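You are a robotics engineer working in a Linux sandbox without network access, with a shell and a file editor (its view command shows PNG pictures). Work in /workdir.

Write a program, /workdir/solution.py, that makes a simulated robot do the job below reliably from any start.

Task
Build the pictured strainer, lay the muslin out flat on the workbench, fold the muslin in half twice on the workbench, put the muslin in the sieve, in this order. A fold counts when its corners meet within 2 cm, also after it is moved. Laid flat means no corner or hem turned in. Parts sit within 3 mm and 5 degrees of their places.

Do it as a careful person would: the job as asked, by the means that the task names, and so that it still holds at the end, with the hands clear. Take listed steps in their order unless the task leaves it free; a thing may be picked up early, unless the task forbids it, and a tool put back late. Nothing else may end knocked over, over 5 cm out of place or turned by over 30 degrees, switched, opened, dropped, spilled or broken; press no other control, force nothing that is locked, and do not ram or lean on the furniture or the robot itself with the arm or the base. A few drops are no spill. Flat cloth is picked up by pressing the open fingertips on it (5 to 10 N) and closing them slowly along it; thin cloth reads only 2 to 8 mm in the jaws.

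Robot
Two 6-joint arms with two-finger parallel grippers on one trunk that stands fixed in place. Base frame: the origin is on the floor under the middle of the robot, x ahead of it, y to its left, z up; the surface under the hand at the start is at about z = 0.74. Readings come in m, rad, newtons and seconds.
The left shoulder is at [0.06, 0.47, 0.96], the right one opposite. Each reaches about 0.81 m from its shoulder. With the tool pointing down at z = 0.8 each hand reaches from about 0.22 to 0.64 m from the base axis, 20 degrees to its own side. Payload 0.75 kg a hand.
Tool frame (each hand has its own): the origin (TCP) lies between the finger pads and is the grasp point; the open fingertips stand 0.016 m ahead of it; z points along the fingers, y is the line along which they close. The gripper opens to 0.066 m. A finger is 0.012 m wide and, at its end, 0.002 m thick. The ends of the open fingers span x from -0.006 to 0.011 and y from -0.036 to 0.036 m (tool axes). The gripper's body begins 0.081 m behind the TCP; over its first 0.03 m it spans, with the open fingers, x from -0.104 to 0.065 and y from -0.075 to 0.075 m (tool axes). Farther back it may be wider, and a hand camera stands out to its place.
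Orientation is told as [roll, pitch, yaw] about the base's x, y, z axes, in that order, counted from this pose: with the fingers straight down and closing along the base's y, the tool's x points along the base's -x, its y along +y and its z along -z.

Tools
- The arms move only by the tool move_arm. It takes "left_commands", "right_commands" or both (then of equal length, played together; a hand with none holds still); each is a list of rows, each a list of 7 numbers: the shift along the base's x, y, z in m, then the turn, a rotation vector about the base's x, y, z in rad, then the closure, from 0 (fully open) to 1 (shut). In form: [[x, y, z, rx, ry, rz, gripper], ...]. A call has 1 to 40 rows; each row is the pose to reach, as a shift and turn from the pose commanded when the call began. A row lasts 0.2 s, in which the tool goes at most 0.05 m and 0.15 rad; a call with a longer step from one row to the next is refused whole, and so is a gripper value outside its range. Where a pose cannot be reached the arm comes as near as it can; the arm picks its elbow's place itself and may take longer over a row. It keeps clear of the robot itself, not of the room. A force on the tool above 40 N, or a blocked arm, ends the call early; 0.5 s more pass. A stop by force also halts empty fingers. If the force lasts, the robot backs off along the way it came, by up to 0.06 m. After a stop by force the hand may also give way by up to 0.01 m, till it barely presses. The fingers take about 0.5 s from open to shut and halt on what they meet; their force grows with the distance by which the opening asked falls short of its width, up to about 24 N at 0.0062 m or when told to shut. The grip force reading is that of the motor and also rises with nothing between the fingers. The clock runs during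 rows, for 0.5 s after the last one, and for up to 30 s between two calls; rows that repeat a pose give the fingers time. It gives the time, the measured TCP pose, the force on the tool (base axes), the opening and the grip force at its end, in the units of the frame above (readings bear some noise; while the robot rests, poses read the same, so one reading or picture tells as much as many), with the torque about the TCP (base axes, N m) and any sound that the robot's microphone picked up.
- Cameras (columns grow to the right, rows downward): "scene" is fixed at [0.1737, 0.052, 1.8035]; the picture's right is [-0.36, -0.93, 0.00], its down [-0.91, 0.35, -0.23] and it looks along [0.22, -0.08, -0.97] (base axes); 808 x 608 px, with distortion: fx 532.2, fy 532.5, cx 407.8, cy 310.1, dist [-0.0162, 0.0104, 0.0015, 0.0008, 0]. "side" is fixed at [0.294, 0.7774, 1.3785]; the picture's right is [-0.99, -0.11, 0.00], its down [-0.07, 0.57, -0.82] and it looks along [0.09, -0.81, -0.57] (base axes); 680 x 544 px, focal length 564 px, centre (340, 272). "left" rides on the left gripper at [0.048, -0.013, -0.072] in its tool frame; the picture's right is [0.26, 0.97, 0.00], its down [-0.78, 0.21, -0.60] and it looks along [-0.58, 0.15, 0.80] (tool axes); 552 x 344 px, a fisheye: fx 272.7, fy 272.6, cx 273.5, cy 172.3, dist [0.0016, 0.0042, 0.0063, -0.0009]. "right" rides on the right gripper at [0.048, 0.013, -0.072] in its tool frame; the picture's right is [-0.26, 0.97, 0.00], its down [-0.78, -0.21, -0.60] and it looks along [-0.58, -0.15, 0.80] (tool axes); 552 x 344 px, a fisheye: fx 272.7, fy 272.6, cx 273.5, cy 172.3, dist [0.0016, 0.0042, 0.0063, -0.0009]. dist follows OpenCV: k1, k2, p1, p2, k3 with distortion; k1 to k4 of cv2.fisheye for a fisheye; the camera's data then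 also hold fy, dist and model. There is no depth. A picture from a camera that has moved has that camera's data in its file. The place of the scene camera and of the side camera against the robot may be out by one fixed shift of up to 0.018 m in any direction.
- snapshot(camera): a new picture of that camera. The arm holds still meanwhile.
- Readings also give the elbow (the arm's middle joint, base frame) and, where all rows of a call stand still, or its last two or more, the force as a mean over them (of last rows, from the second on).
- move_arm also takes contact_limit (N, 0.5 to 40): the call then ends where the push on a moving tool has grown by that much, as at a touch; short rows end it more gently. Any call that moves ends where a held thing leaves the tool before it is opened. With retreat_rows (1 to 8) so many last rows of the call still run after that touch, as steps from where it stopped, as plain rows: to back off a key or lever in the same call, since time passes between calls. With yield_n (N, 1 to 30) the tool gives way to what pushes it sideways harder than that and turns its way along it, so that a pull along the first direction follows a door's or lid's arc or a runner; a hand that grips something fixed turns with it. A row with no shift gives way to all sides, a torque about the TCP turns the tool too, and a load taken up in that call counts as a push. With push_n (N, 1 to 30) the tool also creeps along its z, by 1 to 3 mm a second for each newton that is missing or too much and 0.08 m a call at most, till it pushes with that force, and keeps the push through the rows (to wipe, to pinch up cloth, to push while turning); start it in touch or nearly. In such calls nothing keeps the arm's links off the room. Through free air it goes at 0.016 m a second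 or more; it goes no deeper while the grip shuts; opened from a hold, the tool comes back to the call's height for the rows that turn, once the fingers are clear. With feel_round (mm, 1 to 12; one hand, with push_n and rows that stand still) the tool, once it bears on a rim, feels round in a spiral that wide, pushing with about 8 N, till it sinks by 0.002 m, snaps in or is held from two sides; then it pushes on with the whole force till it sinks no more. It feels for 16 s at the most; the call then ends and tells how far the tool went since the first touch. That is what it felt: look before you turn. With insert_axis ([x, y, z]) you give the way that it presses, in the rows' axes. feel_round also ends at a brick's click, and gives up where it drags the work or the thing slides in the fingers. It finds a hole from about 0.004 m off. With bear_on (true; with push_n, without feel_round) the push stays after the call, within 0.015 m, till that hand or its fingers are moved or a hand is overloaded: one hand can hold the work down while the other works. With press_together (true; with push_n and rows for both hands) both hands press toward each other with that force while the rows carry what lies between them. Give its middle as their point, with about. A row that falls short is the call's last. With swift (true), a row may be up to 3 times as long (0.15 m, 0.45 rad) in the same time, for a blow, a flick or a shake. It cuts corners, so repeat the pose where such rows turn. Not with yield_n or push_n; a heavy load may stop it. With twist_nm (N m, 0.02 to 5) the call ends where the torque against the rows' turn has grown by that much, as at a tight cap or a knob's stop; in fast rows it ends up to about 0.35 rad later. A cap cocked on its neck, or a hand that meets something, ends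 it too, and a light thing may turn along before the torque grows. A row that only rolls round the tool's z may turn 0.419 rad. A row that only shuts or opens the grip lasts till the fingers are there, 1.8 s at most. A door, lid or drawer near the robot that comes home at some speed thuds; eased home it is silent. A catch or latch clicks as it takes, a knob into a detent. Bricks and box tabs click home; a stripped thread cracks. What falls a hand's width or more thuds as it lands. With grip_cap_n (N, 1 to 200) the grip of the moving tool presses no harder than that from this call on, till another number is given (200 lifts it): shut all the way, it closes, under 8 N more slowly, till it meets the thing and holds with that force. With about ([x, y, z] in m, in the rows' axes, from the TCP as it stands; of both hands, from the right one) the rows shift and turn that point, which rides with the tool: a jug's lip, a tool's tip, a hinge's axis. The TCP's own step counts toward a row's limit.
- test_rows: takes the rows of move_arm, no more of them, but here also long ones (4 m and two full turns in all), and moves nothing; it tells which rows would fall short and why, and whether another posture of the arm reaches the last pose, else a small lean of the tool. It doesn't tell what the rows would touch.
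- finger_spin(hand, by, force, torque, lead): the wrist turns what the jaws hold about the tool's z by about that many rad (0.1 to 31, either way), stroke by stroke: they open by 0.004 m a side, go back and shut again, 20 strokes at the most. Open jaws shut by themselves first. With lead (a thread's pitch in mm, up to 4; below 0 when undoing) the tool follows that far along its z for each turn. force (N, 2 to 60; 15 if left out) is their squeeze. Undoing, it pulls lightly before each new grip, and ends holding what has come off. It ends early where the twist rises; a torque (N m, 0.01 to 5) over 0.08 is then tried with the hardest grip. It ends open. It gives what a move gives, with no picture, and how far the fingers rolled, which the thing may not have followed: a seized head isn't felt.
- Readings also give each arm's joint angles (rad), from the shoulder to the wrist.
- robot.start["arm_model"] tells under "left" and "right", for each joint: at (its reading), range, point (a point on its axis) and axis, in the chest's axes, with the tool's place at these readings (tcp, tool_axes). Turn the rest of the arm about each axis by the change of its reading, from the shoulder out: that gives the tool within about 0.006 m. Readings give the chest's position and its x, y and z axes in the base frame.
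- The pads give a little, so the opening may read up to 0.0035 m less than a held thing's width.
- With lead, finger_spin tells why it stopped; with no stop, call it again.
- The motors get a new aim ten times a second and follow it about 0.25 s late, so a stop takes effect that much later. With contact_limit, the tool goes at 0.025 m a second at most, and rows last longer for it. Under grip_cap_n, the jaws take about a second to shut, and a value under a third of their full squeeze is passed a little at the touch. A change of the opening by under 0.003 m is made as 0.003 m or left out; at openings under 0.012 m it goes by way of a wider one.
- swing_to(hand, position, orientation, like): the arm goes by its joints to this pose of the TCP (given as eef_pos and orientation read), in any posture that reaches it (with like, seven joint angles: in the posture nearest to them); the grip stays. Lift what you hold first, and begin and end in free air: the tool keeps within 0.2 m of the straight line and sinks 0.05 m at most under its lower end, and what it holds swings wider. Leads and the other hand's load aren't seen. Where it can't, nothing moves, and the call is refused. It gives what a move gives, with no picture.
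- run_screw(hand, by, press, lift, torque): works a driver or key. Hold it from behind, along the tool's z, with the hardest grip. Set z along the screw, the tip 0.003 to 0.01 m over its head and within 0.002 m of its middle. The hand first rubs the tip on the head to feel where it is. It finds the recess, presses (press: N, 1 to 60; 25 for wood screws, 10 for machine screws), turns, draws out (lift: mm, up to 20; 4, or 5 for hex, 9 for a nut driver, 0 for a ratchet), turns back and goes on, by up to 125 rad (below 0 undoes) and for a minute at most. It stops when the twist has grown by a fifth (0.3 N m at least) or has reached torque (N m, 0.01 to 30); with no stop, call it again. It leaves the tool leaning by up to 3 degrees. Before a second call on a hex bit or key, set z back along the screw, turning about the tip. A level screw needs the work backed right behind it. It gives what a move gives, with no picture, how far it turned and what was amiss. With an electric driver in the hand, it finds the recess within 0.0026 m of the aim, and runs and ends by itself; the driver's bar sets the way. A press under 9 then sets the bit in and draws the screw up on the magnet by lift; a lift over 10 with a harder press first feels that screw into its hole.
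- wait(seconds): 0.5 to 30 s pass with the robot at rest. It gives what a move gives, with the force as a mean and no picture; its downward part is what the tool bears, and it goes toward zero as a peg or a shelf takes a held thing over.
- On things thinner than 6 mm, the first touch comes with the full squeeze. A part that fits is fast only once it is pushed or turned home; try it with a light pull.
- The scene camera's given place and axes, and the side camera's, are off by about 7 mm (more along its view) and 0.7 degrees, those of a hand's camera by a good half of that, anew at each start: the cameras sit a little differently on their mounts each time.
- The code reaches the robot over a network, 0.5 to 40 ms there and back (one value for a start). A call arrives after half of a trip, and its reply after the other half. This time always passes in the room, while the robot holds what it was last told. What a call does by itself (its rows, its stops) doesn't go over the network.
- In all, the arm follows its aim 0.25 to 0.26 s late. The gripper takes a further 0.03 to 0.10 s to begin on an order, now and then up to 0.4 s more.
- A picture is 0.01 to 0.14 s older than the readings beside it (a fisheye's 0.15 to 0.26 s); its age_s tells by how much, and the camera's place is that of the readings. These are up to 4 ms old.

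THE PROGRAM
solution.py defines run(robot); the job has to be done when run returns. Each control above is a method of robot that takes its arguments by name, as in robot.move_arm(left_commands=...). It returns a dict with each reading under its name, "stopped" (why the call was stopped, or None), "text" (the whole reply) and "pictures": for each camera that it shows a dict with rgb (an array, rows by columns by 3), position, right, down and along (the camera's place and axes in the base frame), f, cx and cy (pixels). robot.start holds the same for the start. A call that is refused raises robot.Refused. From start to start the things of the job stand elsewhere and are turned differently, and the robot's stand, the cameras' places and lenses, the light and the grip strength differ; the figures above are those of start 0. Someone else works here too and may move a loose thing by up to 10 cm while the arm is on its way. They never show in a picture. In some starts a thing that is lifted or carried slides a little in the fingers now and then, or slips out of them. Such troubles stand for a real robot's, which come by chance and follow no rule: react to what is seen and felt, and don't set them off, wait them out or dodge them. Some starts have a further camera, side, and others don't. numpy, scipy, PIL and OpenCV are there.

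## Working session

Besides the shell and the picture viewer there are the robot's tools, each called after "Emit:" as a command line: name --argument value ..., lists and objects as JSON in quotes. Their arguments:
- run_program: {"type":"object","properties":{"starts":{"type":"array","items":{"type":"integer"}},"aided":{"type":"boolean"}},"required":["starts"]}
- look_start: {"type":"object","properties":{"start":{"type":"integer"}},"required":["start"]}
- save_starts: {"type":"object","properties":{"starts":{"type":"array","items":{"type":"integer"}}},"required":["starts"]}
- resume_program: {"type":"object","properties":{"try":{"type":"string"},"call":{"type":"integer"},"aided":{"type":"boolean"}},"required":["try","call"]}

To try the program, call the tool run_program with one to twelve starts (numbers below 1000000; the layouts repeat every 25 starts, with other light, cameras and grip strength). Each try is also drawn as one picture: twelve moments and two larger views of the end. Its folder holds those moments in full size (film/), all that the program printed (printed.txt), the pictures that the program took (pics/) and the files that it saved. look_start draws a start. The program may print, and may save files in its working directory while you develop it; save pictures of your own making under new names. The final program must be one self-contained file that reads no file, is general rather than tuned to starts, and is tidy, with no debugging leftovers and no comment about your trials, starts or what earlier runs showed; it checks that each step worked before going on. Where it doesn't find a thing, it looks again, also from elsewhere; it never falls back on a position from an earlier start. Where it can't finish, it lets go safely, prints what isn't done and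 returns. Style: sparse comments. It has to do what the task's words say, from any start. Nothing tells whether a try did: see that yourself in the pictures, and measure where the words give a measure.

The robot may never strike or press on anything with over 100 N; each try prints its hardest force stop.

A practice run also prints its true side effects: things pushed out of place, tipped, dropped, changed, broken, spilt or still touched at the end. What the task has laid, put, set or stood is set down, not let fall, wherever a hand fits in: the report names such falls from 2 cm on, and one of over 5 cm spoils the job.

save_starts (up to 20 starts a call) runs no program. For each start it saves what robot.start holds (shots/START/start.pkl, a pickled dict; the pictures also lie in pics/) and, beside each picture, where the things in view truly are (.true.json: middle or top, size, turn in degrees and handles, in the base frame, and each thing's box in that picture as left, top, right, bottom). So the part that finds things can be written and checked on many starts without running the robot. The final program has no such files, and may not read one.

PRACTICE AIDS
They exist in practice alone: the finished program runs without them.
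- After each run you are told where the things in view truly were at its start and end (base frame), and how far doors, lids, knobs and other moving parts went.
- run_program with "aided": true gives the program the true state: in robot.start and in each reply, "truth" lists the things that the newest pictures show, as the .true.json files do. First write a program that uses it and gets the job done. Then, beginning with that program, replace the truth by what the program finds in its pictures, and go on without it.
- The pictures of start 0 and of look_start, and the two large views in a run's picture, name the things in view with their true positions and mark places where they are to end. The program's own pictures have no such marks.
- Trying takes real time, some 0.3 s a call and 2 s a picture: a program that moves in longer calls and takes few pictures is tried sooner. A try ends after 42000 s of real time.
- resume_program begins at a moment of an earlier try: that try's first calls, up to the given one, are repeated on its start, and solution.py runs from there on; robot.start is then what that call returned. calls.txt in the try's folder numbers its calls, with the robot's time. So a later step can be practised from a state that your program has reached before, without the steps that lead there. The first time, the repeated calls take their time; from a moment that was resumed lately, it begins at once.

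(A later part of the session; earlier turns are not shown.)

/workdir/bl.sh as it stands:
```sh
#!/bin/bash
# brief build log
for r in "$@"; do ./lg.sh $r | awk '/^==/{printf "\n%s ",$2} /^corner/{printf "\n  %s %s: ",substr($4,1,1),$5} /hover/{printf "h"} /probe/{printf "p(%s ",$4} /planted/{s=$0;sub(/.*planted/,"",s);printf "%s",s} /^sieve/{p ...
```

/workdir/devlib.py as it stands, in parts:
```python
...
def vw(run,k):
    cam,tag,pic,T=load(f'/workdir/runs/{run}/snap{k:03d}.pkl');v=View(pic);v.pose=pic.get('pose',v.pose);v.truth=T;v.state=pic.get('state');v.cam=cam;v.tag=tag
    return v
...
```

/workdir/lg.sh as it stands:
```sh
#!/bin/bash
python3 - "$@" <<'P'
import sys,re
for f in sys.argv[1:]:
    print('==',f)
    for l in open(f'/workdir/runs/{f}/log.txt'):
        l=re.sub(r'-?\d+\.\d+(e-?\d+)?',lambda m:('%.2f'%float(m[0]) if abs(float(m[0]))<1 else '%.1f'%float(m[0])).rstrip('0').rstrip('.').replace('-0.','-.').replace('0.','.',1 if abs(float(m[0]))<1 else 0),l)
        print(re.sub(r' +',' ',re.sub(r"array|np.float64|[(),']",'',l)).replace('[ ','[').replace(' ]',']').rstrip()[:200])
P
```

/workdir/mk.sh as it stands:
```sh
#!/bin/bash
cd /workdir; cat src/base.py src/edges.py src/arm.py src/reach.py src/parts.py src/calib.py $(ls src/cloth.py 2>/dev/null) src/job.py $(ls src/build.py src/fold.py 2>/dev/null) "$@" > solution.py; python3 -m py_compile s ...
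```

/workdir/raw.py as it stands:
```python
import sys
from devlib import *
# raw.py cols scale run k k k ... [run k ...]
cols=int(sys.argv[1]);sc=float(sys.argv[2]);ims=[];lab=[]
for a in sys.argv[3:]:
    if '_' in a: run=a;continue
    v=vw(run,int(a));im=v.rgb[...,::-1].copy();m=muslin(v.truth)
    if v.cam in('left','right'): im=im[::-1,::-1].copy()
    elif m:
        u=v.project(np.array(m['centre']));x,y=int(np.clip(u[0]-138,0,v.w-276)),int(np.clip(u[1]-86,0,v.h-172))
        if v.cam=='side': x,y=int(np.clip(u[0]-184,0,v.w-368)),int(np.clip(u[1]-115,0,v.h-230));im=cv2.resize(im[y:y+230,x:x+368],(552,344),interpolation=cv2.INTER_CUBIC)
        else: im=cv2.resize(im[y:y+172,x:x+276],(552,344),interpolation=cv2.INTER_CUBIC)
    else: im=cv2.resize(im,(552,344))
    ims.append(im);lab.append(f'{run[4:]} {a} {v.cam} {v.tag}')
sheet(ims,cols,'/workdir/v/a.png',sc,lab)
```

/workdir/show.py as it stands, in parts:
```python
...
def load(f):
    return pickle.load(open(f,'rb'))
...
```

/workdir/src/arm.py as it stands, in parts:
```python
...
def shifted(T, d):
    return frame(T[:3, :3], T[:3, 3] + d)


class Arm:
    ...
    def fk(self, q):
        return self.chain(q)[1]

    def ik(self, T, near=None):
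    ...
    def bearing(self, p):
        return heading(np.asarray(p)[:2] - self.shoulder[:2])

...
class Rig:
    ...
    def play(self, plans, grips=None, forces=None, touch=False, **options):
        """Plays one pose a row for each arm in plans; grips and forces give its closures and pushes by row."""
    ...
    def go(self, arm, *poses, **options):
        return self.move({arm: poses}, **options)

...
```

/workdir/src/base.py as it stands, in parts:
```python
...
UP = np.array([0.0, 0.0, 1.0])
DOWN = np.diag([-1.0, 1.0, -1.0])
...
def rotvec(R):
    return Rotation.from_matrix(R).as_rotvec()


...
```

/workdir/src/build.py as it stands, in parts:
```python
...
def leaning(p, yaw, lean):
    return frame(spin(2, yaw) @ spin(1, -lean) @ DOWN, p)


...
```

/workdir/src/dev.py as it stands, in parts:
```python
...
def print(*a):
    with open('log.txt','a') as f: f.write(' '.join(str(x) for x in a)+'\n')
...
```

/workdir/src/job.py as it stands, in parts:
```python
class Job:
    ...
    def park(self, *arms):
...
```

Emit:
run_program --starts '[1,4,6,8,9,10,14,16]' --aided true

```text
start 1: the program ran to its end; ended at 246 s after 237 calls; force stops 0; side effects: none; picture: runs/018_start1/film.png
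truly, at the start (base frame, m): bamboo leg middle [0.395, 0.148, 0.81], turned 85.0 degrees; bamboo leg middle [0.391, 0.088, 0.81], turned 85.0 degrees; bamboo leg middle [0.386, 0.028, 0.81], turned 85.0 degrees; bamboo leg middle [0.381, -0.032, 0.81], turned 85.0 degrees; sieve middle [0.58, 0.251, 0.772], turned -92.0 degrees; muslin middle [0.426, -0.311, 0.761], its own corners [[0.517, -0.313, 0.748], [0.454, -0.26, 0.741], [0.347, -0.268, 0.742], [0.426, -0.421, 0.747]], 22% lying open; workbench top [0.63, -0.288, 0.74], turned 85.0 degrees; sieve top [0.58, 0.251, 0.772], turned 88.0 degrees; parts board middle [0.518, 0.108, 0.75], turned -95.0 degrees; drip stand middle [0.543, -0.015, 0.771], turned -95.0 degrees
truly, at the end (base frame, m): bamboo leg middle [0.636, 0.063, 0.816], turned 92.0 degrees; bamboo leg middle [0.461, 0.081, 0.816], turned 91.0 degrees; bamboo leg middle [0.443, -0.094, 0.816], turned 76.0 degrees; bamboo leg middle [0.618, -0.112, 0.816], turned 65.0 degrees; sieve middle [0.539, -0.016, 0.883], turned -96.0 degrees; muslin middle [0.426, -0.311, 0.761], its own corners [[0.517, -0.313, 0.748], [0.454, -0.26, 0.741], [0.347, -0.268, 0.742], [0.426, -0.421, 0.747]], 22% lying open; workbench top [0.63, -0.288, 0.74], turned 85.0 degrees; sieve top [0.539, -0.016, 0.883], turned 84.0 degrees; basket middle [0.382, -0.639, 0.765], turned -95.0 degrees

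start 4: the program ran to its end; ended at 58 s after 42 calls; force stops 0; side effects: strain leg0 is still touched; picture: runs/018_start4/film.png
truly, at the start (base frame, m): bamboo leg middle [0.324, 0.265, 0.81], turned 93.0 degrees; bamboo leg middle [0.327, 0.205, 0.81], turned 93.0 degrees; bamboo leg middle [0.33, 0.145, 0.81], turned 93.0 degrees; bamboo leg middle [0.333, 0.086, 0.81], turned 93.0 degrees; sieve middle [0.48, 0.363, 0.772], turned -87.0 degrees; muslin middle [0.525, -0.177, 0.761], its own corners [[0.617, -0.199, 0.753], [0.577, -0.119, 0.74], [0.462, -0.1, 0.741], [0.528, -0.247, 0.741]], 23% lying open; workbench top [0.613, -0.136, 0.74], turned 93.0 degrees; sieve top [0.48, 0.363, 0.772], turned 93.0 degrees; drip stand middle [0.491, 0.123, 0.771], turned -87.0 degrees; parts board middle [0.451, 0.241, 0.75], turned -87.0 degrees; leaflet middle [0.779, 0.214, 0.873], turned -76.0 degrees
truly, at the end (base frame, m): bamboo leg middle [0.328, 0.27, 0.811], turned 94.0 degrees; bamboo leg middle [0.327, 0.205, 0.81], turned 93.0 degrees; bamboo leg middle [0.33, 0.145, 0.81], turned 93.0 degrees; bamboo leg middle [0.333, 0.086, 0.81], turned 93.0 degrees; sieve middle [0.48, 0.363, 0.772], turned -87.0 degrees; muslin middle [0.525, -0.177, 0.761], its own corners [[0.617, -0.199, 0.753], [0.577, -0.119, 0.74], [0.462, -0.1, 0.741], [0.528, -0.247, 0.741]], 23% lying open; workbench top [0.613, -0.136, 0.74], turned 93.0 degrees; sieve top [0.48, 0.363, 0.772], turned 93.0 degrees; parts board middle [0.451, 0.241, 0.75], turned -87.0 degrees; drip stand middle [0.491, 0.123, 0.771], turned -87.0 degrees; basket middle [0.412, -0.516, 0.765], turned -87.0 degrees; folded yellow t-shirt middle [0.437, 0.692, 0.769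], turned -86.0 degrees; folded yellow t-shirt middle [0.454, 0.698, 0.749], turned -89.0 degrees; leaflet middle [0.779, 0.214, 0.873], turned -76.0 degrees

start 6: the program ran to its end; ended at 206 s after 183 calls; force stops 0; side effects: none; picture: runs/018_start6/film.png
truly, at the start (base frame, m): bamboo leg middle [0.317, 0.139, 0.81], turned 94.0 degrees; bamboo leg middle [0.321, 0.079, 0.81], turned 94.0 degrees; bamboo leg middle [0.325, 0.02, 0.81], turned 94.0 degrees; bamboo leg middle [0.328, -0.04, 0.81], turned 94.0 degrees; sieve middle [0.471, 0.239, 0.772], turned -86.0 degrees; muslin middle [0.464, -0.278, 0.761], its own corners [[0.551, -0.231, 0.747], [0.47, -0.208, 0.741], [0.379, -0.236, 0.746], [0.506, -0.35, 0.741]], 20% lying open; workbench top [0.612, -0.258, 0.74], turned 94.0 degrees; sieve top [0.471, 0.239, 0.772], turned 94.0 degrees; parts board middle [0.444, 0.117, 0.75], turned -86.0 degrees; drip stand middle [0.486, 0.0, 0.771], turned -86.0 degrees; basket middle [0.417, -0.641, 0.765], turned -86.0 degrees; steel platter middle [0.591, -0.63, 0.752], turned -86.0 degrees
truly, at the end (base frame, m): bamboo leg middle [0.566, 0.096, 0.816], turned 109.0 degrees; bamboo leg middle [0.391, 0.085, 0.816], turned 100.0 degrees; bamboo leg middle [0.401, -0.091, 0.816], turned 81.0 degrees; bamboo leg middle [0.577, -0.08, 0.816], turned 73.0 degrees; sieve middle [0.483, 0.001, 0.883], turned -86.0 degrees; muslin middle [0.464, -0.278, 0.761], its own corners [[0.551, -0.231, 0.747], [0.47, -0.208, 0.741], [0.379, -0.236, 0.746], [0.506, -0.35, 0.741]], 20% lying open; workbench top [0.612, -0.258, 0.74], turned 94.0 degrees; sieve top [0.483, 0.001, 0.883], turned 94.0 degrees; folded yellow t-shirt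 middle [0.424, 0.568, 0.769], turned -85.0 degrees; basket middle [0.417, -0.641, 0.765], turned -86.0 degrees; folded yellow t-shirt middle [0.44, 0.574, 0.749], turned -88.0 degrees

start 8: the program ran to its end; ended at 218 s after 203 calls; force stops 0; side effects: none; picture: runs/018_start8/film.png
truly, at the start (base frame, m): bamboo leg middle [0.353, 0.195, 0.81], turned 87.0 degrees; bamboo leg middle [0.35, 0.135, 0.81], turned 87.0 degrees; bamboo leg middle [0.347, 0.075, 0.81], turned 87.0 degrees; bamboo leg middle [0.344, 0.015, 0.81], turned 87.0 degrees; sieve middle [0.571, 0.295, 0.772], turned -1.0 degrees; muslin middle [0.395, -0.225, 0.758], its own corners [[0.486, -0.234, 0.744], [0.445, -0.159, 0.741], [0.325, -0.15, 0.741], [0.392, -0.32, 0.741]], 24% lying open; workbench top [0.6, -0.234, 0.74], turned 87.0 degrees; sieve top [0.571, 0.295, 0.772], turned 179.0 degrees; drip stand middle [0.505, 0.036, 0.771], turned -93.0 degrees; parts board middle [0.477, 0.158, 0.75], turned -93.0 degrees; leaflet middle [0.814, -0.119, 0.873], turned -87.0 degrees; basket middle [0.361, -0.592, 0.765], turned -93.0 degrees; steel platter middle [0.536, -0.601, 0.752], turned -93.0 degrees
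truly, at the end (base frame, m): bamboo leg middle [0.596, 0.121, 0.816], turned 93.0 degrees; bamboo leg middle [0.41, -0.044, 0.817], turned 81.0 degrees; bamboo leg middle [0.42, 0.131, 0.817], turned 97.0 degrees; bamboo leg middle [0.586, -0.054, 0.816], turned 65.0 degrees; sieve middle [0.502, 0.038, 0.883], turned -3.0 degrees; muslin middle [0.395, -0.225, 0.758], its own corners [[0.486, -0.234, 0.744], [0.445, -0.159, 0.741], [0.325, -0.15, 0.741], [0.392, -0.32, 0.741]], 24% lying open; workbench top [0.6, -0.234, 0.74], turned 87.0 degrees; sieve top [0.502, 0.038, 0.883], turned 87.0 degrees; basket middle [0.361, -0.592, 0.765], turned -93.0 degrees; folded yellow t-shirt middle [0.51, 0.608, 0.769], turned -92.0 degrees

start 9: the program ran to its end; ended at 206 s after 186 calls; force stops 0; side effects: none; picture: runs/018_start9/film.png
truly, at the start (base frame, m): bamboo leg middle [0.329, 0.134, 0.81], turned 85.0 degrees; bamboo leg middle [0.324, 0.074, 0.81], turned 85.0 degrees; bamboo leg middle [0.318, 0.014, 0.81], turned 85.0 degrees; bamboo leg middle [0.313, -0.046, 0.81], turned 85.0 degrees; sieve middle [0.579, 0.204, 0.772], turned -97.0 degrees; muslin middle [0.324, -0.351, 0.758], its own corners [[0.412, -0.332, 0.745], [0.351, -0.282, 0.741], [0.24, -0.344, 0.743], [0.33, -0.441, 0.74]], 21% lying open; workbench top [0.559, -0.304, 0.74], turned 85.0 degrees; sieve top [0.579, 0.204, 0.772], turned 83.0 degrees; parts board middle [0.451, 0.092, 0.75], turned -95.0 degrees; drip stand middle [0.475, -0.03, 0.771], turned -95.0 degrees; basket middle [0.307, -0.653, 0.765], turned -95.0 degrees; steel platter middle [0.481, -0.669, 0.752], turned -95.0 degrees
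truly, at the end (base frame, m): bamboo leg middle [0.569, 0.05, 0.816], turned 95.0 degrees; bamboo leg middle [0.394, 0.065, 0.816], turned 90.0 degrees; bamboo leg middle [0.378, -0.11, 0.816], turned 72.0 degrees; bamboo leg middle [0.554, -0.126, 0.816], turned 61.0 degrees; sieve middle [0.474, -0.031, 0.883], turned -95.0 degrees; muslin middle [0.324, -0.351, 0.758], its own corners [[0.412, -0.332, 0.745], [0.351, -0.282, 0.741], [0.24, -0.344, 0.743], [0.33, -0.441, 0.74]], 21% lying open; workbench top [0.559, -0.304, 0.74], turned 85.0 degrees; sieve top [0.474, -0.031, 0.883], turned 85.0 degrees; basket middle [0.307, -0.653, 0.765], turned -95.0 degrees; folded yellow t-shirt middle [0.501, 0.541, 0.769], turned -94.0 degrees; steel platter middle [0.481, -0.669, 0.752], turned -95.0 degrees

start 10: the program ran to its end; ended at 175 s after 162 calls; force stops 0; side effects: none; picture: runs/018_start10/film.png
truly, at the start (base frame, m): bamboo leg middle [0.309, 0.25, 0.81], turned 92.0 degrees; bamboo leg middle [0.311, 0.19, 0.81], turned 92.0 degrees; bamboo leg middle [0.313, 0.13, 0.81], turned 92.0 degrees; bamboo leg middle [0.315, 0.07, 0.81], turned 92.0 degrees; sieve middle [0.451, 0.341, 0.772], turned -172.0 degrees; muslin middle [0.469, -0.16, 0.757], its own corners [[0.566, -0.152, 0.741], [0.506, -0.091, 0.741], [0.41, -0.083, 0.742], [0.453, -0.269, 0.743]], 27% lying open; workbench top [0.593, -0.155, 0.74], turned 92.0 degrees; sieve top [0.451, 0.341, 0.772], turned 8.0 degrees; drip stand middle [0.474, 0.106, 0.771], turned -88.0 degrees; parts board middle [0.435, 0.224, 0.75], turned -88.0 degrees
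truly, at the end (base frame, m): bamboo leg middle [0.565, 0.022, 0.816], turned 88.0 degrees; bamboo leg middle [0.559, 0.197, 0.816], turned 112.0 degrees; bamboo leg middle [0.389, 0.015, 0.816], turned 91.0 degrees; bamboo leg middle [0.383, 0.191, 0.816], turned 108.0 degrees; sieve middle [0.474, 0.106, 0.883], turned -178.0 degrees; muslin middle [0.469, -0.16, 0.757], its own corners [[0.566, -0.152, 0.741], [0.506, -0.091, 0.741], [0.41, -0.083, 0.742], [0.453, -0.269, 0.743]], 27% lying open; workbench top [0.593, -0.155, 0.74], turned 92.0 degrees; sieve top [0.474, 0.106, 0.883], turned 92.0 degrees; basket middle [0.387, -0.533, 0.765], turned -88.0 degrees; folded yellow t-shirt middle [0.427, 0.675, 0.769], turned -87.0 degrees; folded yellow t-shirt middle [0.444, 0.681, 0.749], turned -89.0 degrees

start 14: the program ran to its end; ended at 179 s after 167 calls; force stops 0; side effects: none; picture: runs/018_start14/film.png
truly, at the start (base frame, m): bamboo leg middle [0.343, 0.343, 0.81], turned 90.0 degrees; bamboo leg middle [0.344, 0.283, 0.81], turned 90.0 degrees; bamboo leg middle [0.345, 0.223, 0.81], turned 90.0 degrees; bamboo leg middle [0.345, 0.164, 0.81], turned 90.0 degrees; sieve middle [0.554, 0.442, 0.772], turned 98.0 degrees; muslin middle [0.503, -0.109, 0.758], its own corners [[0.584, -0.113, 0.741], [0.537, -0.06, 0.741], [0.456, -0.097, 0.741], [0.51, -0.166, 0.741]], 20% lying open; workbench top [0.616, -0.069, 0.74], turned 90.0 degrees; sieve top [0.554, 0.442, 0.772], turned -82.0 degrees; drip stand middle [0.505, 0.195, 0.771], turned -90.0 degrees; parts board middle [0.469, 0.315, 0.75], turned -90.0 degrees; basket middle [0.4, -0.441, 0.765], turned -90.0 degrees
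truly, at the end (base frame, m): bamboo leg middle [0.593, 0.108, 0.816], turned 81.0 degrees; bamboo leg middle [0.591, 0.284, 0.816], turned 105.0 degrees; bamboo leg middle [0.417, 0.107, 0.816], turned 85.0 degrees; bamboo leg middle [0.415, 0.283, 0.816], turned 110.0 degrees; sieve middle [0.503, 0.195, 0.883], turned 90.0 degrees; muslin middle [0.503, -0.109, 0.758], its own corners [[0.584, -0.113, 0.741], [0.537, -0.06, 0.741], [0.456, -0.097, 0.741], [0.51, -0.166, 0.741]], 20% lying open; workbench top [0.616, -0.069, 0.74], turned 90.0 degrees; sieve top [0.503, 0.195, 0.883], turned 90.0 degrees; basket middle [0.4, -0.441, 0.765], turned -90.0 degrees; yellow key middle [0.437, -0.706, 0.773], slid to -0.0 (shut 0.0, open 0.002)
truly, parts that move: yellow key slides from 0 (shut) to 2 (open) mm: -0 at the start, -0 to -0 on the way, -0 at the end

start 16: the program ran to its end; ended at 64 s after 46 calls; force stops 0; side effects: strain leg0 is still touched; picture: runs/018_start16/film.png
truly, at the start (base frame, m): bamboo leg middle [0.328, 0.351, 0.81], turned 92.0 degrees; bamboo leg middle [0.33, 0.291, 0.81], turned 92.0 degrees; bamboo leg middle [0.333, 0.231, 0.81], turned 92.0 degrees; bamboo leg middle [0.336, 0.171, 0.81], turned 92.0 degrees; sieve middle [0.512, 0.465, 0.772], turned -10.0 degrees; muslin middle [0.499, -0.123, 0.759], its own corners [[0.584, -0.093, 0.748], [0.516, -0.046, 0.741], [0.424, -0.097, 0.773], [0.525, -0.211, 0.74]], 21% lying open; workbench top [0.615, -0.052, 0.74], turned 92.0 degrees; sieve top [0.512, 0.465, 0.772], turned 170.0 degrees; parts board middle [0.454, 0.326, 0.75], turned -88.0 degrees; drip stand middle [0.494, 0.208, 0.771], turned -88.0 degrees; leaflet middle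 [0.778, 0.183, 0.873], turned -90.0 degrees
truly, at the end (base frame, m): bamboo leg middle [0.589, 0.12, 0.883], turned 82.0 degrees; bamboo leg middle [0.33, 0.291, 0.81], turned 92.0 degrees; bamboo leg middle [0.333, 0.231, 0.81], turned 92.0 degrees; bamboo leg middle [0.336, 0.171, 0.81], turned 92.0 degrees; sieve middle [0.512, 0.465, 0.772], turned -10.0 degrees; muslin middle [0.499, -0.123, 0.759], its own corners [[0.584, -0.093, 0.748], [0.516, -0.046, 0.741], [0.424, -0.097, 0.773], [0.525, -0.211, 0.74]], 21% lying open; workbench top [0.615, -0.052, 0.74], turned 92.0 degrees; sieve top [0.512, 0.465, 0.772], turned 170.0 degrees; drip stand middle [0.494, 0.208, 0.771], turned -88.0 degrees; leaflet middle [0.778, 0.183, 0.873], turned -90.0 degrees; parts board middle [0.454, 0.326, 0.75], turned -88.0 degrees; basket middle [0.412, -0.432, 0.765], turned -88.0 degrees; yellow key middle [0.457, -0.695, 0.773], slid to -0.0 (shut 0.0, open 0.002)
truly, parts that move: yellow key slides from 0 (shut) to 2 (open) mm: -0 at the start, -0 to -0 on the way, -0 at the end
```

```bash
cd /workdir; ./bl.sh 018_start{1,6,8,9,10,14} | cut -c1-200; ./lg.sh 018_start4 018_start16; python3 raw.py 3 0.7 018_start4 18 19 018_start16 18 19 20
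```

```text
018_start1 
  r .48: hhhhhp(20.5] hhhhhp(20.8] hhhhhp(18] hhhhhp(18.4] hhhhp(12.9]  .94 [-.34 -.54 -.2] [-.49 -.32] TRUE [.2 -.8 -.5] 0
  l .66: hhhp(12.1]  .98 [.68 -1.4 -1.7] [.23 -.31] TRUE [.7 1.2 -.5] 0
  r .12: hhhhhp(21.5] hhp(10.8]  .94 [-.48 .03 1.2] [.88 .32] TRUE [.2 -.1 .5] 0
  l 0: hhhhhp(10.1]  .9 [-.96 .7 1.9] [.32 0] TRUE [-.2 .8 .5] 0
  sieve left .45 wwwwwwwwwwww |  end TRUE [0. 0. 135.] 0 0 [.86 .91] [[1.1 .3 -.5] 0 [.7 1.2 -.5] 0 [.2 -.1 -.5] 0 [-.2 .8 -.5] 0] | end 246
018_start6 
  r .33: hhhhhp(22.1] hhhhhp(10.2]  .95 [-3.9 1.7 -1.7] [1.1 .59] TRUE [-.4 -.8 -.5] 0
  l .27: hhhhhp(14.6]  .81 [-5.9 .79 -3.2] [4.5 -1.3] TRUE [.9 .6 -.5] 0
  r 0: hhhhhp(12.8]  .84 [-1 -.76 1.7] [.25 .44] TRUE [-.3 -1. .5] 0
  l 0: hhhhp(11.4]  .86 [-.55 .34 5.1] [-.1 .52] TRUE [-1. .3 -.5] 0
  sieve left .12 wwwwwww |  end TRUE [-1.1 -.9 135.] 0 1 [.86 .91] [[1.1 .7 -.5] 0 [-.7 2.1 -.5] 0 [-.3 -1. -.5] 0 [-1. .3 -.5] 0] | end 206.2
018_start8 
  r .48: hhhhp(18] hhhhhp(19.9] hhhhhp(21.7] hhhhhp(21.8] hhhhhp(13.7]  .92 [-1.2 .32 4.8] [.81 .52] TRUE [.3 -1. -.5] 0
  l .36: hhhp(12.6]  .96 [-.61 0 -1.8] [.58 -.29] TRUE [1. .3 -.5] 0
  l .27: hhhhp(14.6]  .84 [-1.5 .59 -1.4] [.98 -.73] TRUE [-1.1 .7 .5] 0
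  l 0: hhhhhp(15.1]  .83 [1.4 -.9 -.87] [-.95 .64] TRUE [-.3 1. .5] 0
  sieve left .08 wwwwww |  end TRUE [-1. -.1 135.] 0 0 [.86 .91] [[.2 -0. -.5] 0 [1. .3 -.5] 0 [-1.1 .7 .5] 0 [-.3 1. .5] 0] | end 217.9
018_start9 
  r .12: hhhp(15.4]  .84 [1.1 -.74 3.7] [-.24 -.19] TRUE [-.4 -1.2 -.5] 0
  l .39: hhhhhp(19.6] hhhhhp(20.9] hhhhhp(16]  .96 [-.24 -5.2 1.6] [.73 -.26] TRUE [.2 .5 -.5] 0
  r 0: hhp(11.4]  .93 [-.44 -.69 3.7] [-.08 .01] TRUE [-1.2 -.6 -.5] 0
  l 0: hhhhhp(14]  .9 [-.75 -.73 7] [-.34 .14] TRUE [-.5 .2 .5] 0
  sieve left .16 wwwwwww |  end TRUE [.1 -1. 135.] 0 0 [.86 .91] [[.6 -1.2 -.5] 0 [.2 .5 -.5] 0 [-1.2 -.6 -.5] 0 [-.5 .2 -.5] 0] | end 206.2
018_start10 
  l .51: hhhhhp(15.5]  .95 [.74 -.44 -.51] [.07 -.24] TRUE [.5 .4 -.5] 0
  l 0: hhhhhp(14.7]  .87 [-.95 -.05 4.4] [-.7 .09] TRUE [-.4 .5 -.5] 0
  l 0: hhhhhp(14.4]  .92 [-1.4 .03 .29] [.73 -.53] TRUE [-.6 -.5 -.5] 0
  l 0: hhhhhp(13.5]  .89 [-1.5 .56 5.2] [-.04 -.19] TRUE [-.5 .6 .5] 0
  sieve left .11 wwwww |  end TRUE [-0. 0. 135.] 0 0 [.86 .91] [[.5 .4 -.5] 0 [.6 .5 -.5] 0 [-.6 -.5 -.5] 0 [-.5 .6 -.5] 0] | end 175.1
018_start14 
  l .33: hhhhhp(15.3]  .87 [-2.9 .25 -3.1] [2.4 -.87] TRUE [1.5 -.5 .5] 0
  l 0: hhhhhp(13.2]  .87 [.28 -.53 5.6] [-.59 .23] TRUE [-.5 .5 -.5] 0
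  l 0: hhhp(11.1]  .92 [-1.8 .45 2.3] [.97 -.4] TRUE [.5 -1.5 -.5] 0
  l 0: hhhhhp(11.5]  .83 [-.34 .05 5.6] [-.7 .2] TRUE [-1.5 -.5 .5] 0
  sieve left .08 wwwwwww |  end TRUE [-1. -1. 135.] 0 0 [.86 .91] [[1.5 -.5 -.5] 0 [-.5 .5 -.5] 0 [.5 -1.5 -.5] 0 [-1.5 -.5 -.5] 0] | end 178.7
== 018_start4
corner 1 -1 left .54 53.4
 leg seen .9 [1 1.8 -.53]
 leg seen .41 [.31 .9 -1.2]
FAIL leg
end 57.7
== 018_start16
corner 1 -1 left .24 52.2
 leg seen .96 [1.4 -2.3 -3]
 leg seen .92 [.43 -1.5 -.42]
 lost .88 .19
FAIL leg
end 63.5
```

View /workdir/v/a.png

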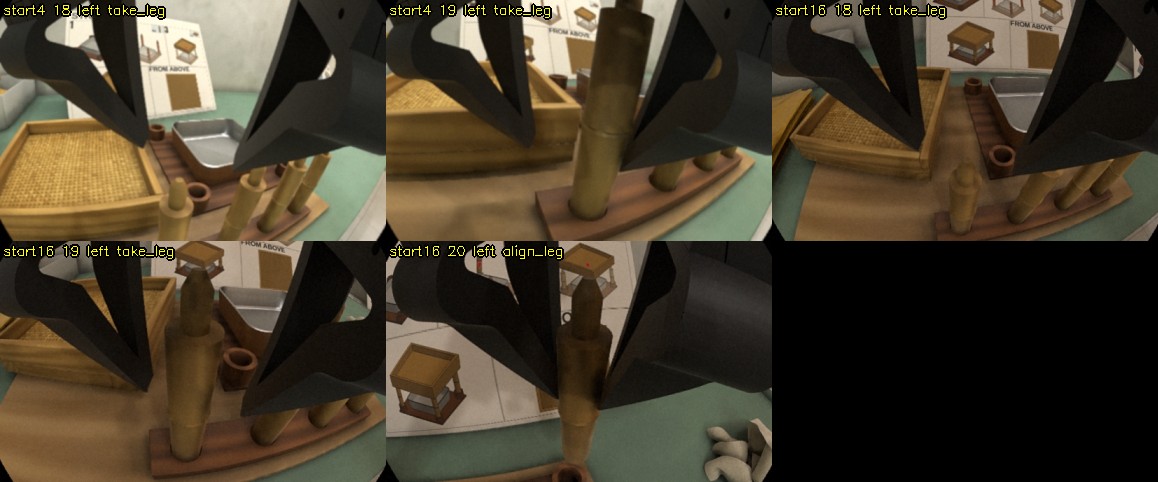

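```bash
cd /workdir; ./lg.sh 018_start8 | head -24 | sed 's/held.*tilt/tilt/'; ./lg.sh 018_start10 | sed -n 4,20p | sed 's/held.*tilt/tilt/'; python3 - <<'P'
from devlib import *
for k in (18,19):
    v=vw('018_start4',k);s=v.state['left'];print(s['pose'][:3,3],s['q'],s['errors'],np.degrees(rotvec(s['pose'][:3,:3]@DOWN)))
print(pickle.load(open('runs/018_start4/state.pkl','rb'))['board']@[-0.126,0.03,0,1])
P
tail -5 runs/018_start4/calls.txt | cut -c1-300
```

```text
== 018_start8
corner 1 -1 right .48 51.9
 leg seen .76 [.17 1.2 -1]
 leg seen .89 [.33 -.22 -.91]
 hover 20 .89 .71 off [1 -1.4 42] tilt [-1.8 -2.1] TRUE [-1.5 -5.1 41.5] 2
 hover 21 .9 .79 off [-1.6 -2.6 27.2] tilt [.23 .2] TRUE [-1.6 -4.1 26.5] 1
 hover 22 .9 .74 off [1.1 -.88 30.4] tilt [.2 .18] TRUE [-.7 -2.1 30.5] 1
 hover 23 .93 .76 off [-.31 .82 27.8] tilt [0 .21] TRUE [-1.8 -.1 28.5] 1
 probe [1.8 .53 18]
 hover 24 .92 .75 off [1.9 -.91 40] tilt [-.64 -.22] TRUE [.3 -2. 41.5] 0
 hover 25 .9 .82 off [1.6 1.9 35.4] tilt [-.21 -.25] TRUE [-.8 -.1 35.5] 1
 hover 26 .9 .6 off [1.5 3.5 31.6] tilt [.39 .23] TRUE [-1.5 -5.1 32.5] 1
 hover 27 .91 .76 off [-2.3 -7.7 32.4] tilt [-.3 -.15] TRUE [-3.3 -9.2 31.5] 1
 hover 28 .85 .64 off [-1.6 5.4 20.9] tilt [.65 .59] TRUE [-2.7 -2.2 22.5] 2
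 probe [1.8 2.3 19.9]
 hover 29 .91 .72 off [.47 -5.1 45.8] tilt [-.62 -.32] TRUE [-1.4 -7.1 46.5] 0
 hover 30 .87 .71 off [-.76 -.14 23.4] tilt [-.15 .08] TRUE [-1.7 -1.1 23.5] 1
 hover 31 .89 .79 off [1.8 1.6 32.3] tilt [-.05 -.14] TRUE [.2 -0. 32.5] 1
 hover 32 .88 .75 off [-.99 -.87 30.2] tilt [.04 .08] TRUE [-2.6 -3.2 31.5] 1
 hover 33 .87 .6 off [1.6 4.9 23.4] tilt [.81 .62] TRUE [-3.6 -4.2 23.5] 2
 probe [2.3 5 21.7]
 hover 34 .92 .75 off [-1.2 -2.9 42.2] tilt [-.51 -.46] TRUE [-2.5 -5.2 44.5] 0
 hover 35 .9 .74 off [2.6 1.1 40.1] tilt [-.3 -.29] TRUE [.2 -0. 40.5] 1
 hover 36 .92 .76 off [2 .85 34.4] tilt [-.44 -.17] TRUE [.2 -0. 36.5] 0
 leg seen .9 [-.29 -.16 -.69]
 hover 20 .85 .24 off [-2.4 -4.8 47.1] tilt [.55 1.2] TRUE [-2.6 -3.5 47.5] 2
 hover 21 .94 .23 off [1.3 -3.7 37.6] tilt [-.54 .54] TRUE [-.6 -2.6 37.5] 1
 hover 22 .95 .24 off [-.86 -1.9 32.5] tilt [.2 .01] TRUE [-2.5 .5 31.5] 0
 hover 23 .92 .28 off [-.87 1.1 32] tilt [.03 -.01] TRUE [-.5 1.4 31.5] 0
 hover 24 .95 .23 off [1.9 -1.9 35.3] tilt [-.16 .18] TRUE [.5 -.6 34.5] 0
 probe [1.2 -.51 15.5]
 down [1.8 -.45 3.8]
 planted .95 [.74 -.44 -.51] [.07 -.24] TRUE [.5 .4 -.5] 0
corner 1 1 left 0 75.8
 leg seen .9 [-2.3 -.02 .1]
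 leg seen .83 [-.24 -.85 -.43]
 hover 28 .9 .73 off [12.4 -1.7 65.5] tilt [-4.2 2.8] TRUE [8.7 2.2 64.5] 5
 hover 29 .84 .72 off [-.55 -4.1 33.4] tilt [.01 -.14] TRUE [-.5 -3.5 32.5] 0
 hover 30 .9 .72 off [-.49 .83 27.5] tilt [-0 .18] TRUE [.7 1.5 27.5] 0
 hover 31 .89 .75 off [.89 -1.5 34.2] tilt [-.2 .11] TRUE [.6 -.5 32.5] 0
 hover 32 .91 .71 off [-1.5 .82 27.4] tilt [.1 -.12] TRUE [-.3 2.5 27.5] 1
[0.3318 0.2637 0.9018] [-0.6188 -0.1726  2.4354 -0.0635  0.3895  0.0589] [-0.032   0.0062 -0.007   0.0704 -0.0492 -0.0661] [ -9.9363 -29.8332 -36.2962]
[0.3298 0.266  0.802 ] [-0.6173  0.1607  2.5339 -0.1052 -0.0352  0.1057] [-0.032   0.0062 -0.007   0.0704 -0.0492 -0.0661] [ -9.6679 -29.4904 -36.5436]
[0.3315 0.2643 0.748  1.    ]
38 53.4 s move_arm
39 56.0 s move_arm
40 56.0 s snapshot
41 57.7 s move_arm
42 57.7 s snapshot
```

```bash
cd /workdir; cat > src/exp11.py <<'P'


def run(robot):
    job=Job(robot);rig=job.rig;job.park()
    arm=rig.right
    goal=leaning(np.array([0.585,-0.054,0.9]),arm.bearing([0.585,-0.054]),0.48)
    rig.go(arm,shifted(goal,0.03*UP))
    def rows(goal,ts,drop=0.012,dwell=3):
        q=arm.ik(goal,arm.q);turn=arm.ik(shifted(goal,-drop*UP),q)-q
        turn=turn+np.where(turn<-1e-4,-0.007,0.007)
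        return [arm.fk(q-turn*(1-t)) for t in [0]*dwell+ts]
    for name,ts in (('slow',[.2,.4,.6,.75,.87,.95,1]),('mid',[.5,.85,1]),('fast',[1])):
        for k in range(4):
            rig.play({arm:rows(goal,ts)},touch=True)
            print(name,((arm.q-arm.ik(goal,arm.q))*1000).round(1).tolist(),((arm.p-goal[:3,3])*1000).round(1).tolist())
    for k in range(5):
        rig.play({arm:rows(goal,[.5,.85,1])})
        print('learn',((arm.q-arm.ik(goal,arm.q))*1000).round(1).tolist(),((arm.p-goal[:3,3])*1000).round(1).tolist())
    for k in range(8):
        rig.go(arm,shifted(goal,-0.004*(k+1)*UP),step=0.004,touch=True)
        print('down',((arm.q-arm.ik(shifted(goal,-0.004*(k+1)*UP),arm.q))*1000).round(1).tolist(),((arm.p-shifted(goal,-0.004*(k+1)*UP)[:3,3])*1000).round(1).tolist())
P
./mk.sh src/dev.py src/exp11.py
```

```text
(no output)
```

Emit:
run_program --starts '[8]' --aided true

```text
start 8: the program ran to its end; ended at 48 s after 28 calls; force stops 0; side effects: none; picture: runs/019_start8/film.png
truly, at the start (base frame, m): bamboo leg middle [0.353, 0.195, 0.81], turned 87.0 degrees; bamboo leg middle [0.35, 0.135, 0.81], turned 87.0 degrees; bamboo leg middle [0.347, 0.075, 0.81], turned 87.0 degrees; bamboo leg middle [0.344, 0.015, 0.81], turned 87.0 degrees; sieve middle [0.571, 0.295, 0.772], turned -1.0 degrees; muslin middle [0.395, -0.225, 0.758], its own corners [[0.486, -0.234, 0.744], [0.445, -0.159, 0.741], [0.325, -0.15, 0.741], [0.392, -0.32, 0.741]], 24% lying open; workbench top [0.6, -0.234, 0.74], turned 87.0 degrees; sieve top [0.571, 0.295, 0.772], turned 179.0 degrees; drip stand middle [0.505, 0.036, 0.771], turned -93.0 degrees; parts board middle [0.477, 0.158, 0.75], turned -93.0 degrees; leaflet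 middle [0.814, -0.119, 0.873], turned -87.0 degrees; basket middle [0.361, -0.592, 0.765], turned -93.0 degrees; steel platter middle [0.536, -0.601, 0.752], turned -93.0 degrees
truly, at the end (base frame, m): bamboo leg middle [0.353, 0.195, 0.81], turned 87.0 degrees; bamboo leg middle [0.35, 0.135, 0.81], turned 87.0 degrees; bamboo leg middle [0.347, 0.075, 0.81], turned 87.0 degrees; bamboo leg middle [0.344, 0.015, 0.81], turned 87.0 degrees; sieve middle [0.571, 0.295, 0.772], turned -1.0 degrees; muslin middle [0.395, -0.225, 0.758], its own corners [[0.486, -0.234, 0.744], [0.445, -0.159, 0.741], [0.325, -0.15, 0.741], [0.392, -0.32, 0.741]], 24% lying open; workbench top [0.6, -0.234, 0.74], turned 87.0 degrees; sieve top [0.571, 0.295, 0.772], turned 179.0 degrees; drip stand middle [0.505, 0.036, 0.771], turned -93.0 degrees; leaflet middle [0.814, -0.119, 0.873], turned -87.0 degrees; parts board middle [0.477, 0.158, 0.75], turned -93.0 degrees; folded yellow t-shirt middle [0.51, 0.608, 0.769], turned -92.0 degrees
```

```bash
cd /workdir; cat runs/019_start8/log.txt
```

```text
slow [0.7, 4.3, -10.8, -2.6, 8.5, 1.8] [0.2, 0.1, 0.5]
slow [1.3, 6.1, 1.4, -8.6, 4.5, 5.3] [-0.7, -1.4, -5.0]
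slow [-0.7, -1.0, 7.3, -5.3, -1.3, 1.9] [0.1, -1.8, -2.0]
slow [-1.0, 4.2, -3.2, -1.0, 13.0, 2.3] [-1.1, -1.9, -2.7]
mid [-0.0, 3.1, -2.6, -3.3, 4.6, 3.3] [-0.0, -0.8, -1.4]
mid [0.4, 4.3, -1.7, -4.7, 2.4, 2.6] [0.1, -0.7, -2.4]
mid [2.3, 6.9, 3.9, -1.7, 1.2, 3.7] [-1.9, 0.1, -6.2]
mid [1.4, 13.3, -3.5, -1.7, 4.2, 3.9] [-1.2, -0.1, -7.9]
fast [-1.7, 0.4, -1.4, -1.9, 6.0, 0.3] [0.3, -1.7, -0.2]
fast [-1.1, 15.4, -15.5, -4.0, 0.2, 0.9] [2.4, 0.0, -4.3]
fast [-1.3, 18.0, -5.0, -0.4, 1.0, 0.8] [0.2, -1.0, -10.2]
fast [-1.1, 9.3, 4.4, -0.5, -4.7, 1.0] [0.1, -1.0, -7.5]
learn [-1.7, 13.3, -20.3, 0.4, 12.1, -0.8] [1.3, -0.4, -2.0]
learn [0.3, -12.8, 8.6, -2.4, -2.9, 1.4] [-0.1, -0.4, 5.4]
learn [1.2, 2.5, -8.3, -4.0, 9.7, 2.9] [-0.3, -0.2, 0.7]
learn [-0.9, 1.8, 12.0, 4.1, -1.8, -9.0] [-1.6, -1.2, -5.7]
learn [3.6, -1.5, -1.1, -5.3, 4.7, 5.7] [-1.3, 0.8, 1.0]
down [-2.4, 4.5, -10.4, 0.2, 8.0, -0.5] [1.2, -1.1, 0.3]
down [-1.5, 4.3, -20.2, 1.2, 12.9, -6.4] [1.5, 0.1, 3.8]
down [-1.5, -1.5, 8.1, 3.0, -8.6, -6.5] [0.4, -0.4, -1.4]
down [-1.8, 0.7, -2.3, 4.4, -0.4, -5.7] [0.7, -0.1, 0.4]
down [-1.7, 0.4, -4.4, 4.4, 1.0, -5.6] [0.8, 0.1, 1.3]
down [-1.3, 1.0, -9.3, 4.2, 3.3, -5.2] [1.1, 0.6, 2.6]
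down [-1.3, 0.3, -5.8, 4.3, 0.6, -5.3] [1.0, 0.5, 2.0]
down [-1.0, -3.8, 9.5, 4.1, -7.7, -5.0] [-0.2, -0.2, -0.5]
```

```bash
cd /workdir; cat > src/exp11.py <<'P'


def run(robot):
    job=Job(robot);rig=job.rig;job.park()
    arm=rig.right
    def rows(goal,ts,drop=0.012,dwell=3,extra=0.007):
        q=arm.ik(goal,arm.q);turn=arm.ik(shifted(goal,-drop*UP),q)-q
        turn=turn+np.where(turn<-1e-4,-extra,extra)
        return [arm.fk(q-turn*(1-t)) for t in [0]*dwell+ts]
    for p,lean in (([0.585,-0.054,0.85],0.7),([0.45,-0.12,0.87],0.1)):
      goal=leaning(np.array(p),arm.bearing(p),lean)
      rig.go(arm,shifted(goal,0.03*UP));print(arm.q)
      for name,ts,extra,drop in (('slow',[.2,.4,.6,.75,.87,.95,1],.007,.012),('even3',[.33,.67,1],.007,.012),('even6',list(np.arange(1,7)/6),.007,.012),('big',list(np.arange(1,7)/6),.03,.025),('none',[.33,.67,1],0,.012)):
        E=[];X=[]
        for k in range(6):
            rig.play({arm:rows(goal,ts,drop,3,extra)},touch=True)
            E.append((arm.q-arm.ik(goal,arm.q))*1000);X.append((arm.p-goal[:3,3])*1000)
        print(name,np.mean(E[1:],0).round(1),np.std(E[1:],0).round(1),np.mean(X[1:],0).round(1),np.std(X[1:],0).round(1))
P
./mk.sh src/dev.py src/exp11.py
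```

```text
(no output)
```

Emit:
run_program --starts '[8]' --aided true

```text
start 8: the program ran to its end; ended at 143 s after 64 calls; force stops 0; side effects: none; picture: runs/020_start8/film.png
truly, at the start (base frame, m): bamboo leg middle [0.353, 0.195, 0.81], turned 87.0 degrees; bamboo leg middle [0.35, 0.135, 0.81], turned 87.0 degrees; bamboo leg middle [0.347, 0.075, 0.81], turned 87.0 degrees; bamboo leg middle [0.344, 0.015, 0.81], turned 87.0 degrees; sieve middle [0.571, 0.295, 0.772], turned -1.0 degrees; muslin middle [0.395, -0.225, 0.758], its own corners [[0.486, -0.234, 0.744], [0.445, -0.159, 0.741], [0.325, -0.15, 0.741], [0.392, -0.32, 0.741]], 24% lying open; workbench top [0.6, -0.234, 0.74], turned 87.0 degrees; sieve top [0.571, 0.295, 0.772], turned 179.0 degrees; drip stand middle [0.505, 0.036, 0.771], turned -93.0 degrees; parts board middle [0.477, 0.158, 0.75], turned -93.0 degrees; leaflet middle [0.814, -0.119, 0.873], turned -87.0 degrees; basket middle [0.361, -0.592, 0.765], turned -93.0 degrees; steel platter middle [0.536, -0.601, 0.752], turned -93.0 degrees
truly, at the end (base frame, m): bamboo leg middle [0.353, 0.195, 0.81], turned 87.0 degrees; bamboo leg middle [0.35, 0.135, 0.81], turned 87.0 degrees; bamboo leg middle [0.347, 0.075, 0.81], turned 87.0 degrees; bamboo leg middle [0.344, 0.015, 0.81], turned 87.0 degrees; sieve middle [0.571, 0.295, 0.772], turned -1.0 degrees; muslin middle [0.395, -0.225, 0.758], its own corners [[0.486, -0.234, 0.744], [0.445, -0.159, 0.741], [0.325, -0.15, 0.741], [0.392, -0.32, 0.741]], 24% lying open; workbench top [0.6, -0.234, 0.74], turned 87.0 degrees; sieve top [0.571, 0.295, 0.772], turned 179.0 degrees; drip stand middle [0.505, 0.036, 0.771],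 turned -93.0 degrees; parts board middle [0.477, 0.158, 0.75], turned -93.0 degrees; leaflet middle [0.814, -0.119, 0.873], turned -87.0 degrees; folded yellow t-shirt middle [0.51, 0.608, 0.769], turned -92.0 degrees
```

```bash
cd /workdir; cat runs/020_start8/log.txt
```

```text
[ 0.6719  0.7902  1.0876 -0.001   0.5617  0.0039]
slow [-1.3 -0.3 -0.1 -3.2 -0.2  1.6] [1.2 1.7 3.8 4.8 3.4 5.3] [ 0.8 -0.8  0.3] [0.5 0.3 0.6]
even3 [ 0.1  2.6 -4.1 -5.5  2.3  5.3] [0.2 4.9 7.1 2.7 3.6 1.3] [ 0.6 -0.1 -0.3] [0.6 0.7 1.2]
even6 [ 0.2 -1.1  0.7 -4.2  0.   5.4] [1.4 2.3 3.8 5.7 4.  2.7] [ 0.1 -0.3  0.5] [0.4 0.4 0.8]
big [-0.9 -1.6  0.7 -2.6  0.7  2.1] [1.6 3.4 5.5 4.3 4.9 4.7] [ 0.4 -0.7  0.7] [0.7 0.6 1.1]
none [-0.4  2.8 -3.6  3.2  5.1 -6.4] [1.2 2.  5.6 2.5 2.3 2.9] [-0.1 -0.1 -1. ] [0.9 0.9 1.7]
[ 0.7334  0.5987  1.2321 -0.0003  1.2148  0.0035]
slow [-2.1  1.2  4.5 -0.2 -0.8 -2.2] [1.3 2.  3.2 2.9 3.  2.2] [-0.2 -1.7 -2. ] [0.7 0.2 0.5]
even3 [-4.8  0.1  2.5  0.7 -0.4 -6.4] [2.6 2.8 8.3 0.3 7.6 3. ] [ 1.1 -2.2 -0.8] [1.3 0.8 1.2]
even6 [-1.5  0.2  4.9 -0.9 -1.4 -1.4] [1.6 2.5 3.1 3.  3.7 4.5] [-0.3 -1.5 -1.5] [0.7 0.4 0.6]
big [-2.4 -2.1  8.  -1.9 -5.4 -1.7] [0.6 3.3 7.  1.3 6.2 1.1] [ 0.2 -2.  -1.2] [0.5 0.5 1. ]
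none [-1.   2.   0.2  0.  -0.  -2.3] [2.7 4.1 5.6 1.2 3.6 3.3] [ 0.2 -0.5 -1.1] [1.2 0.8 0.6]
```

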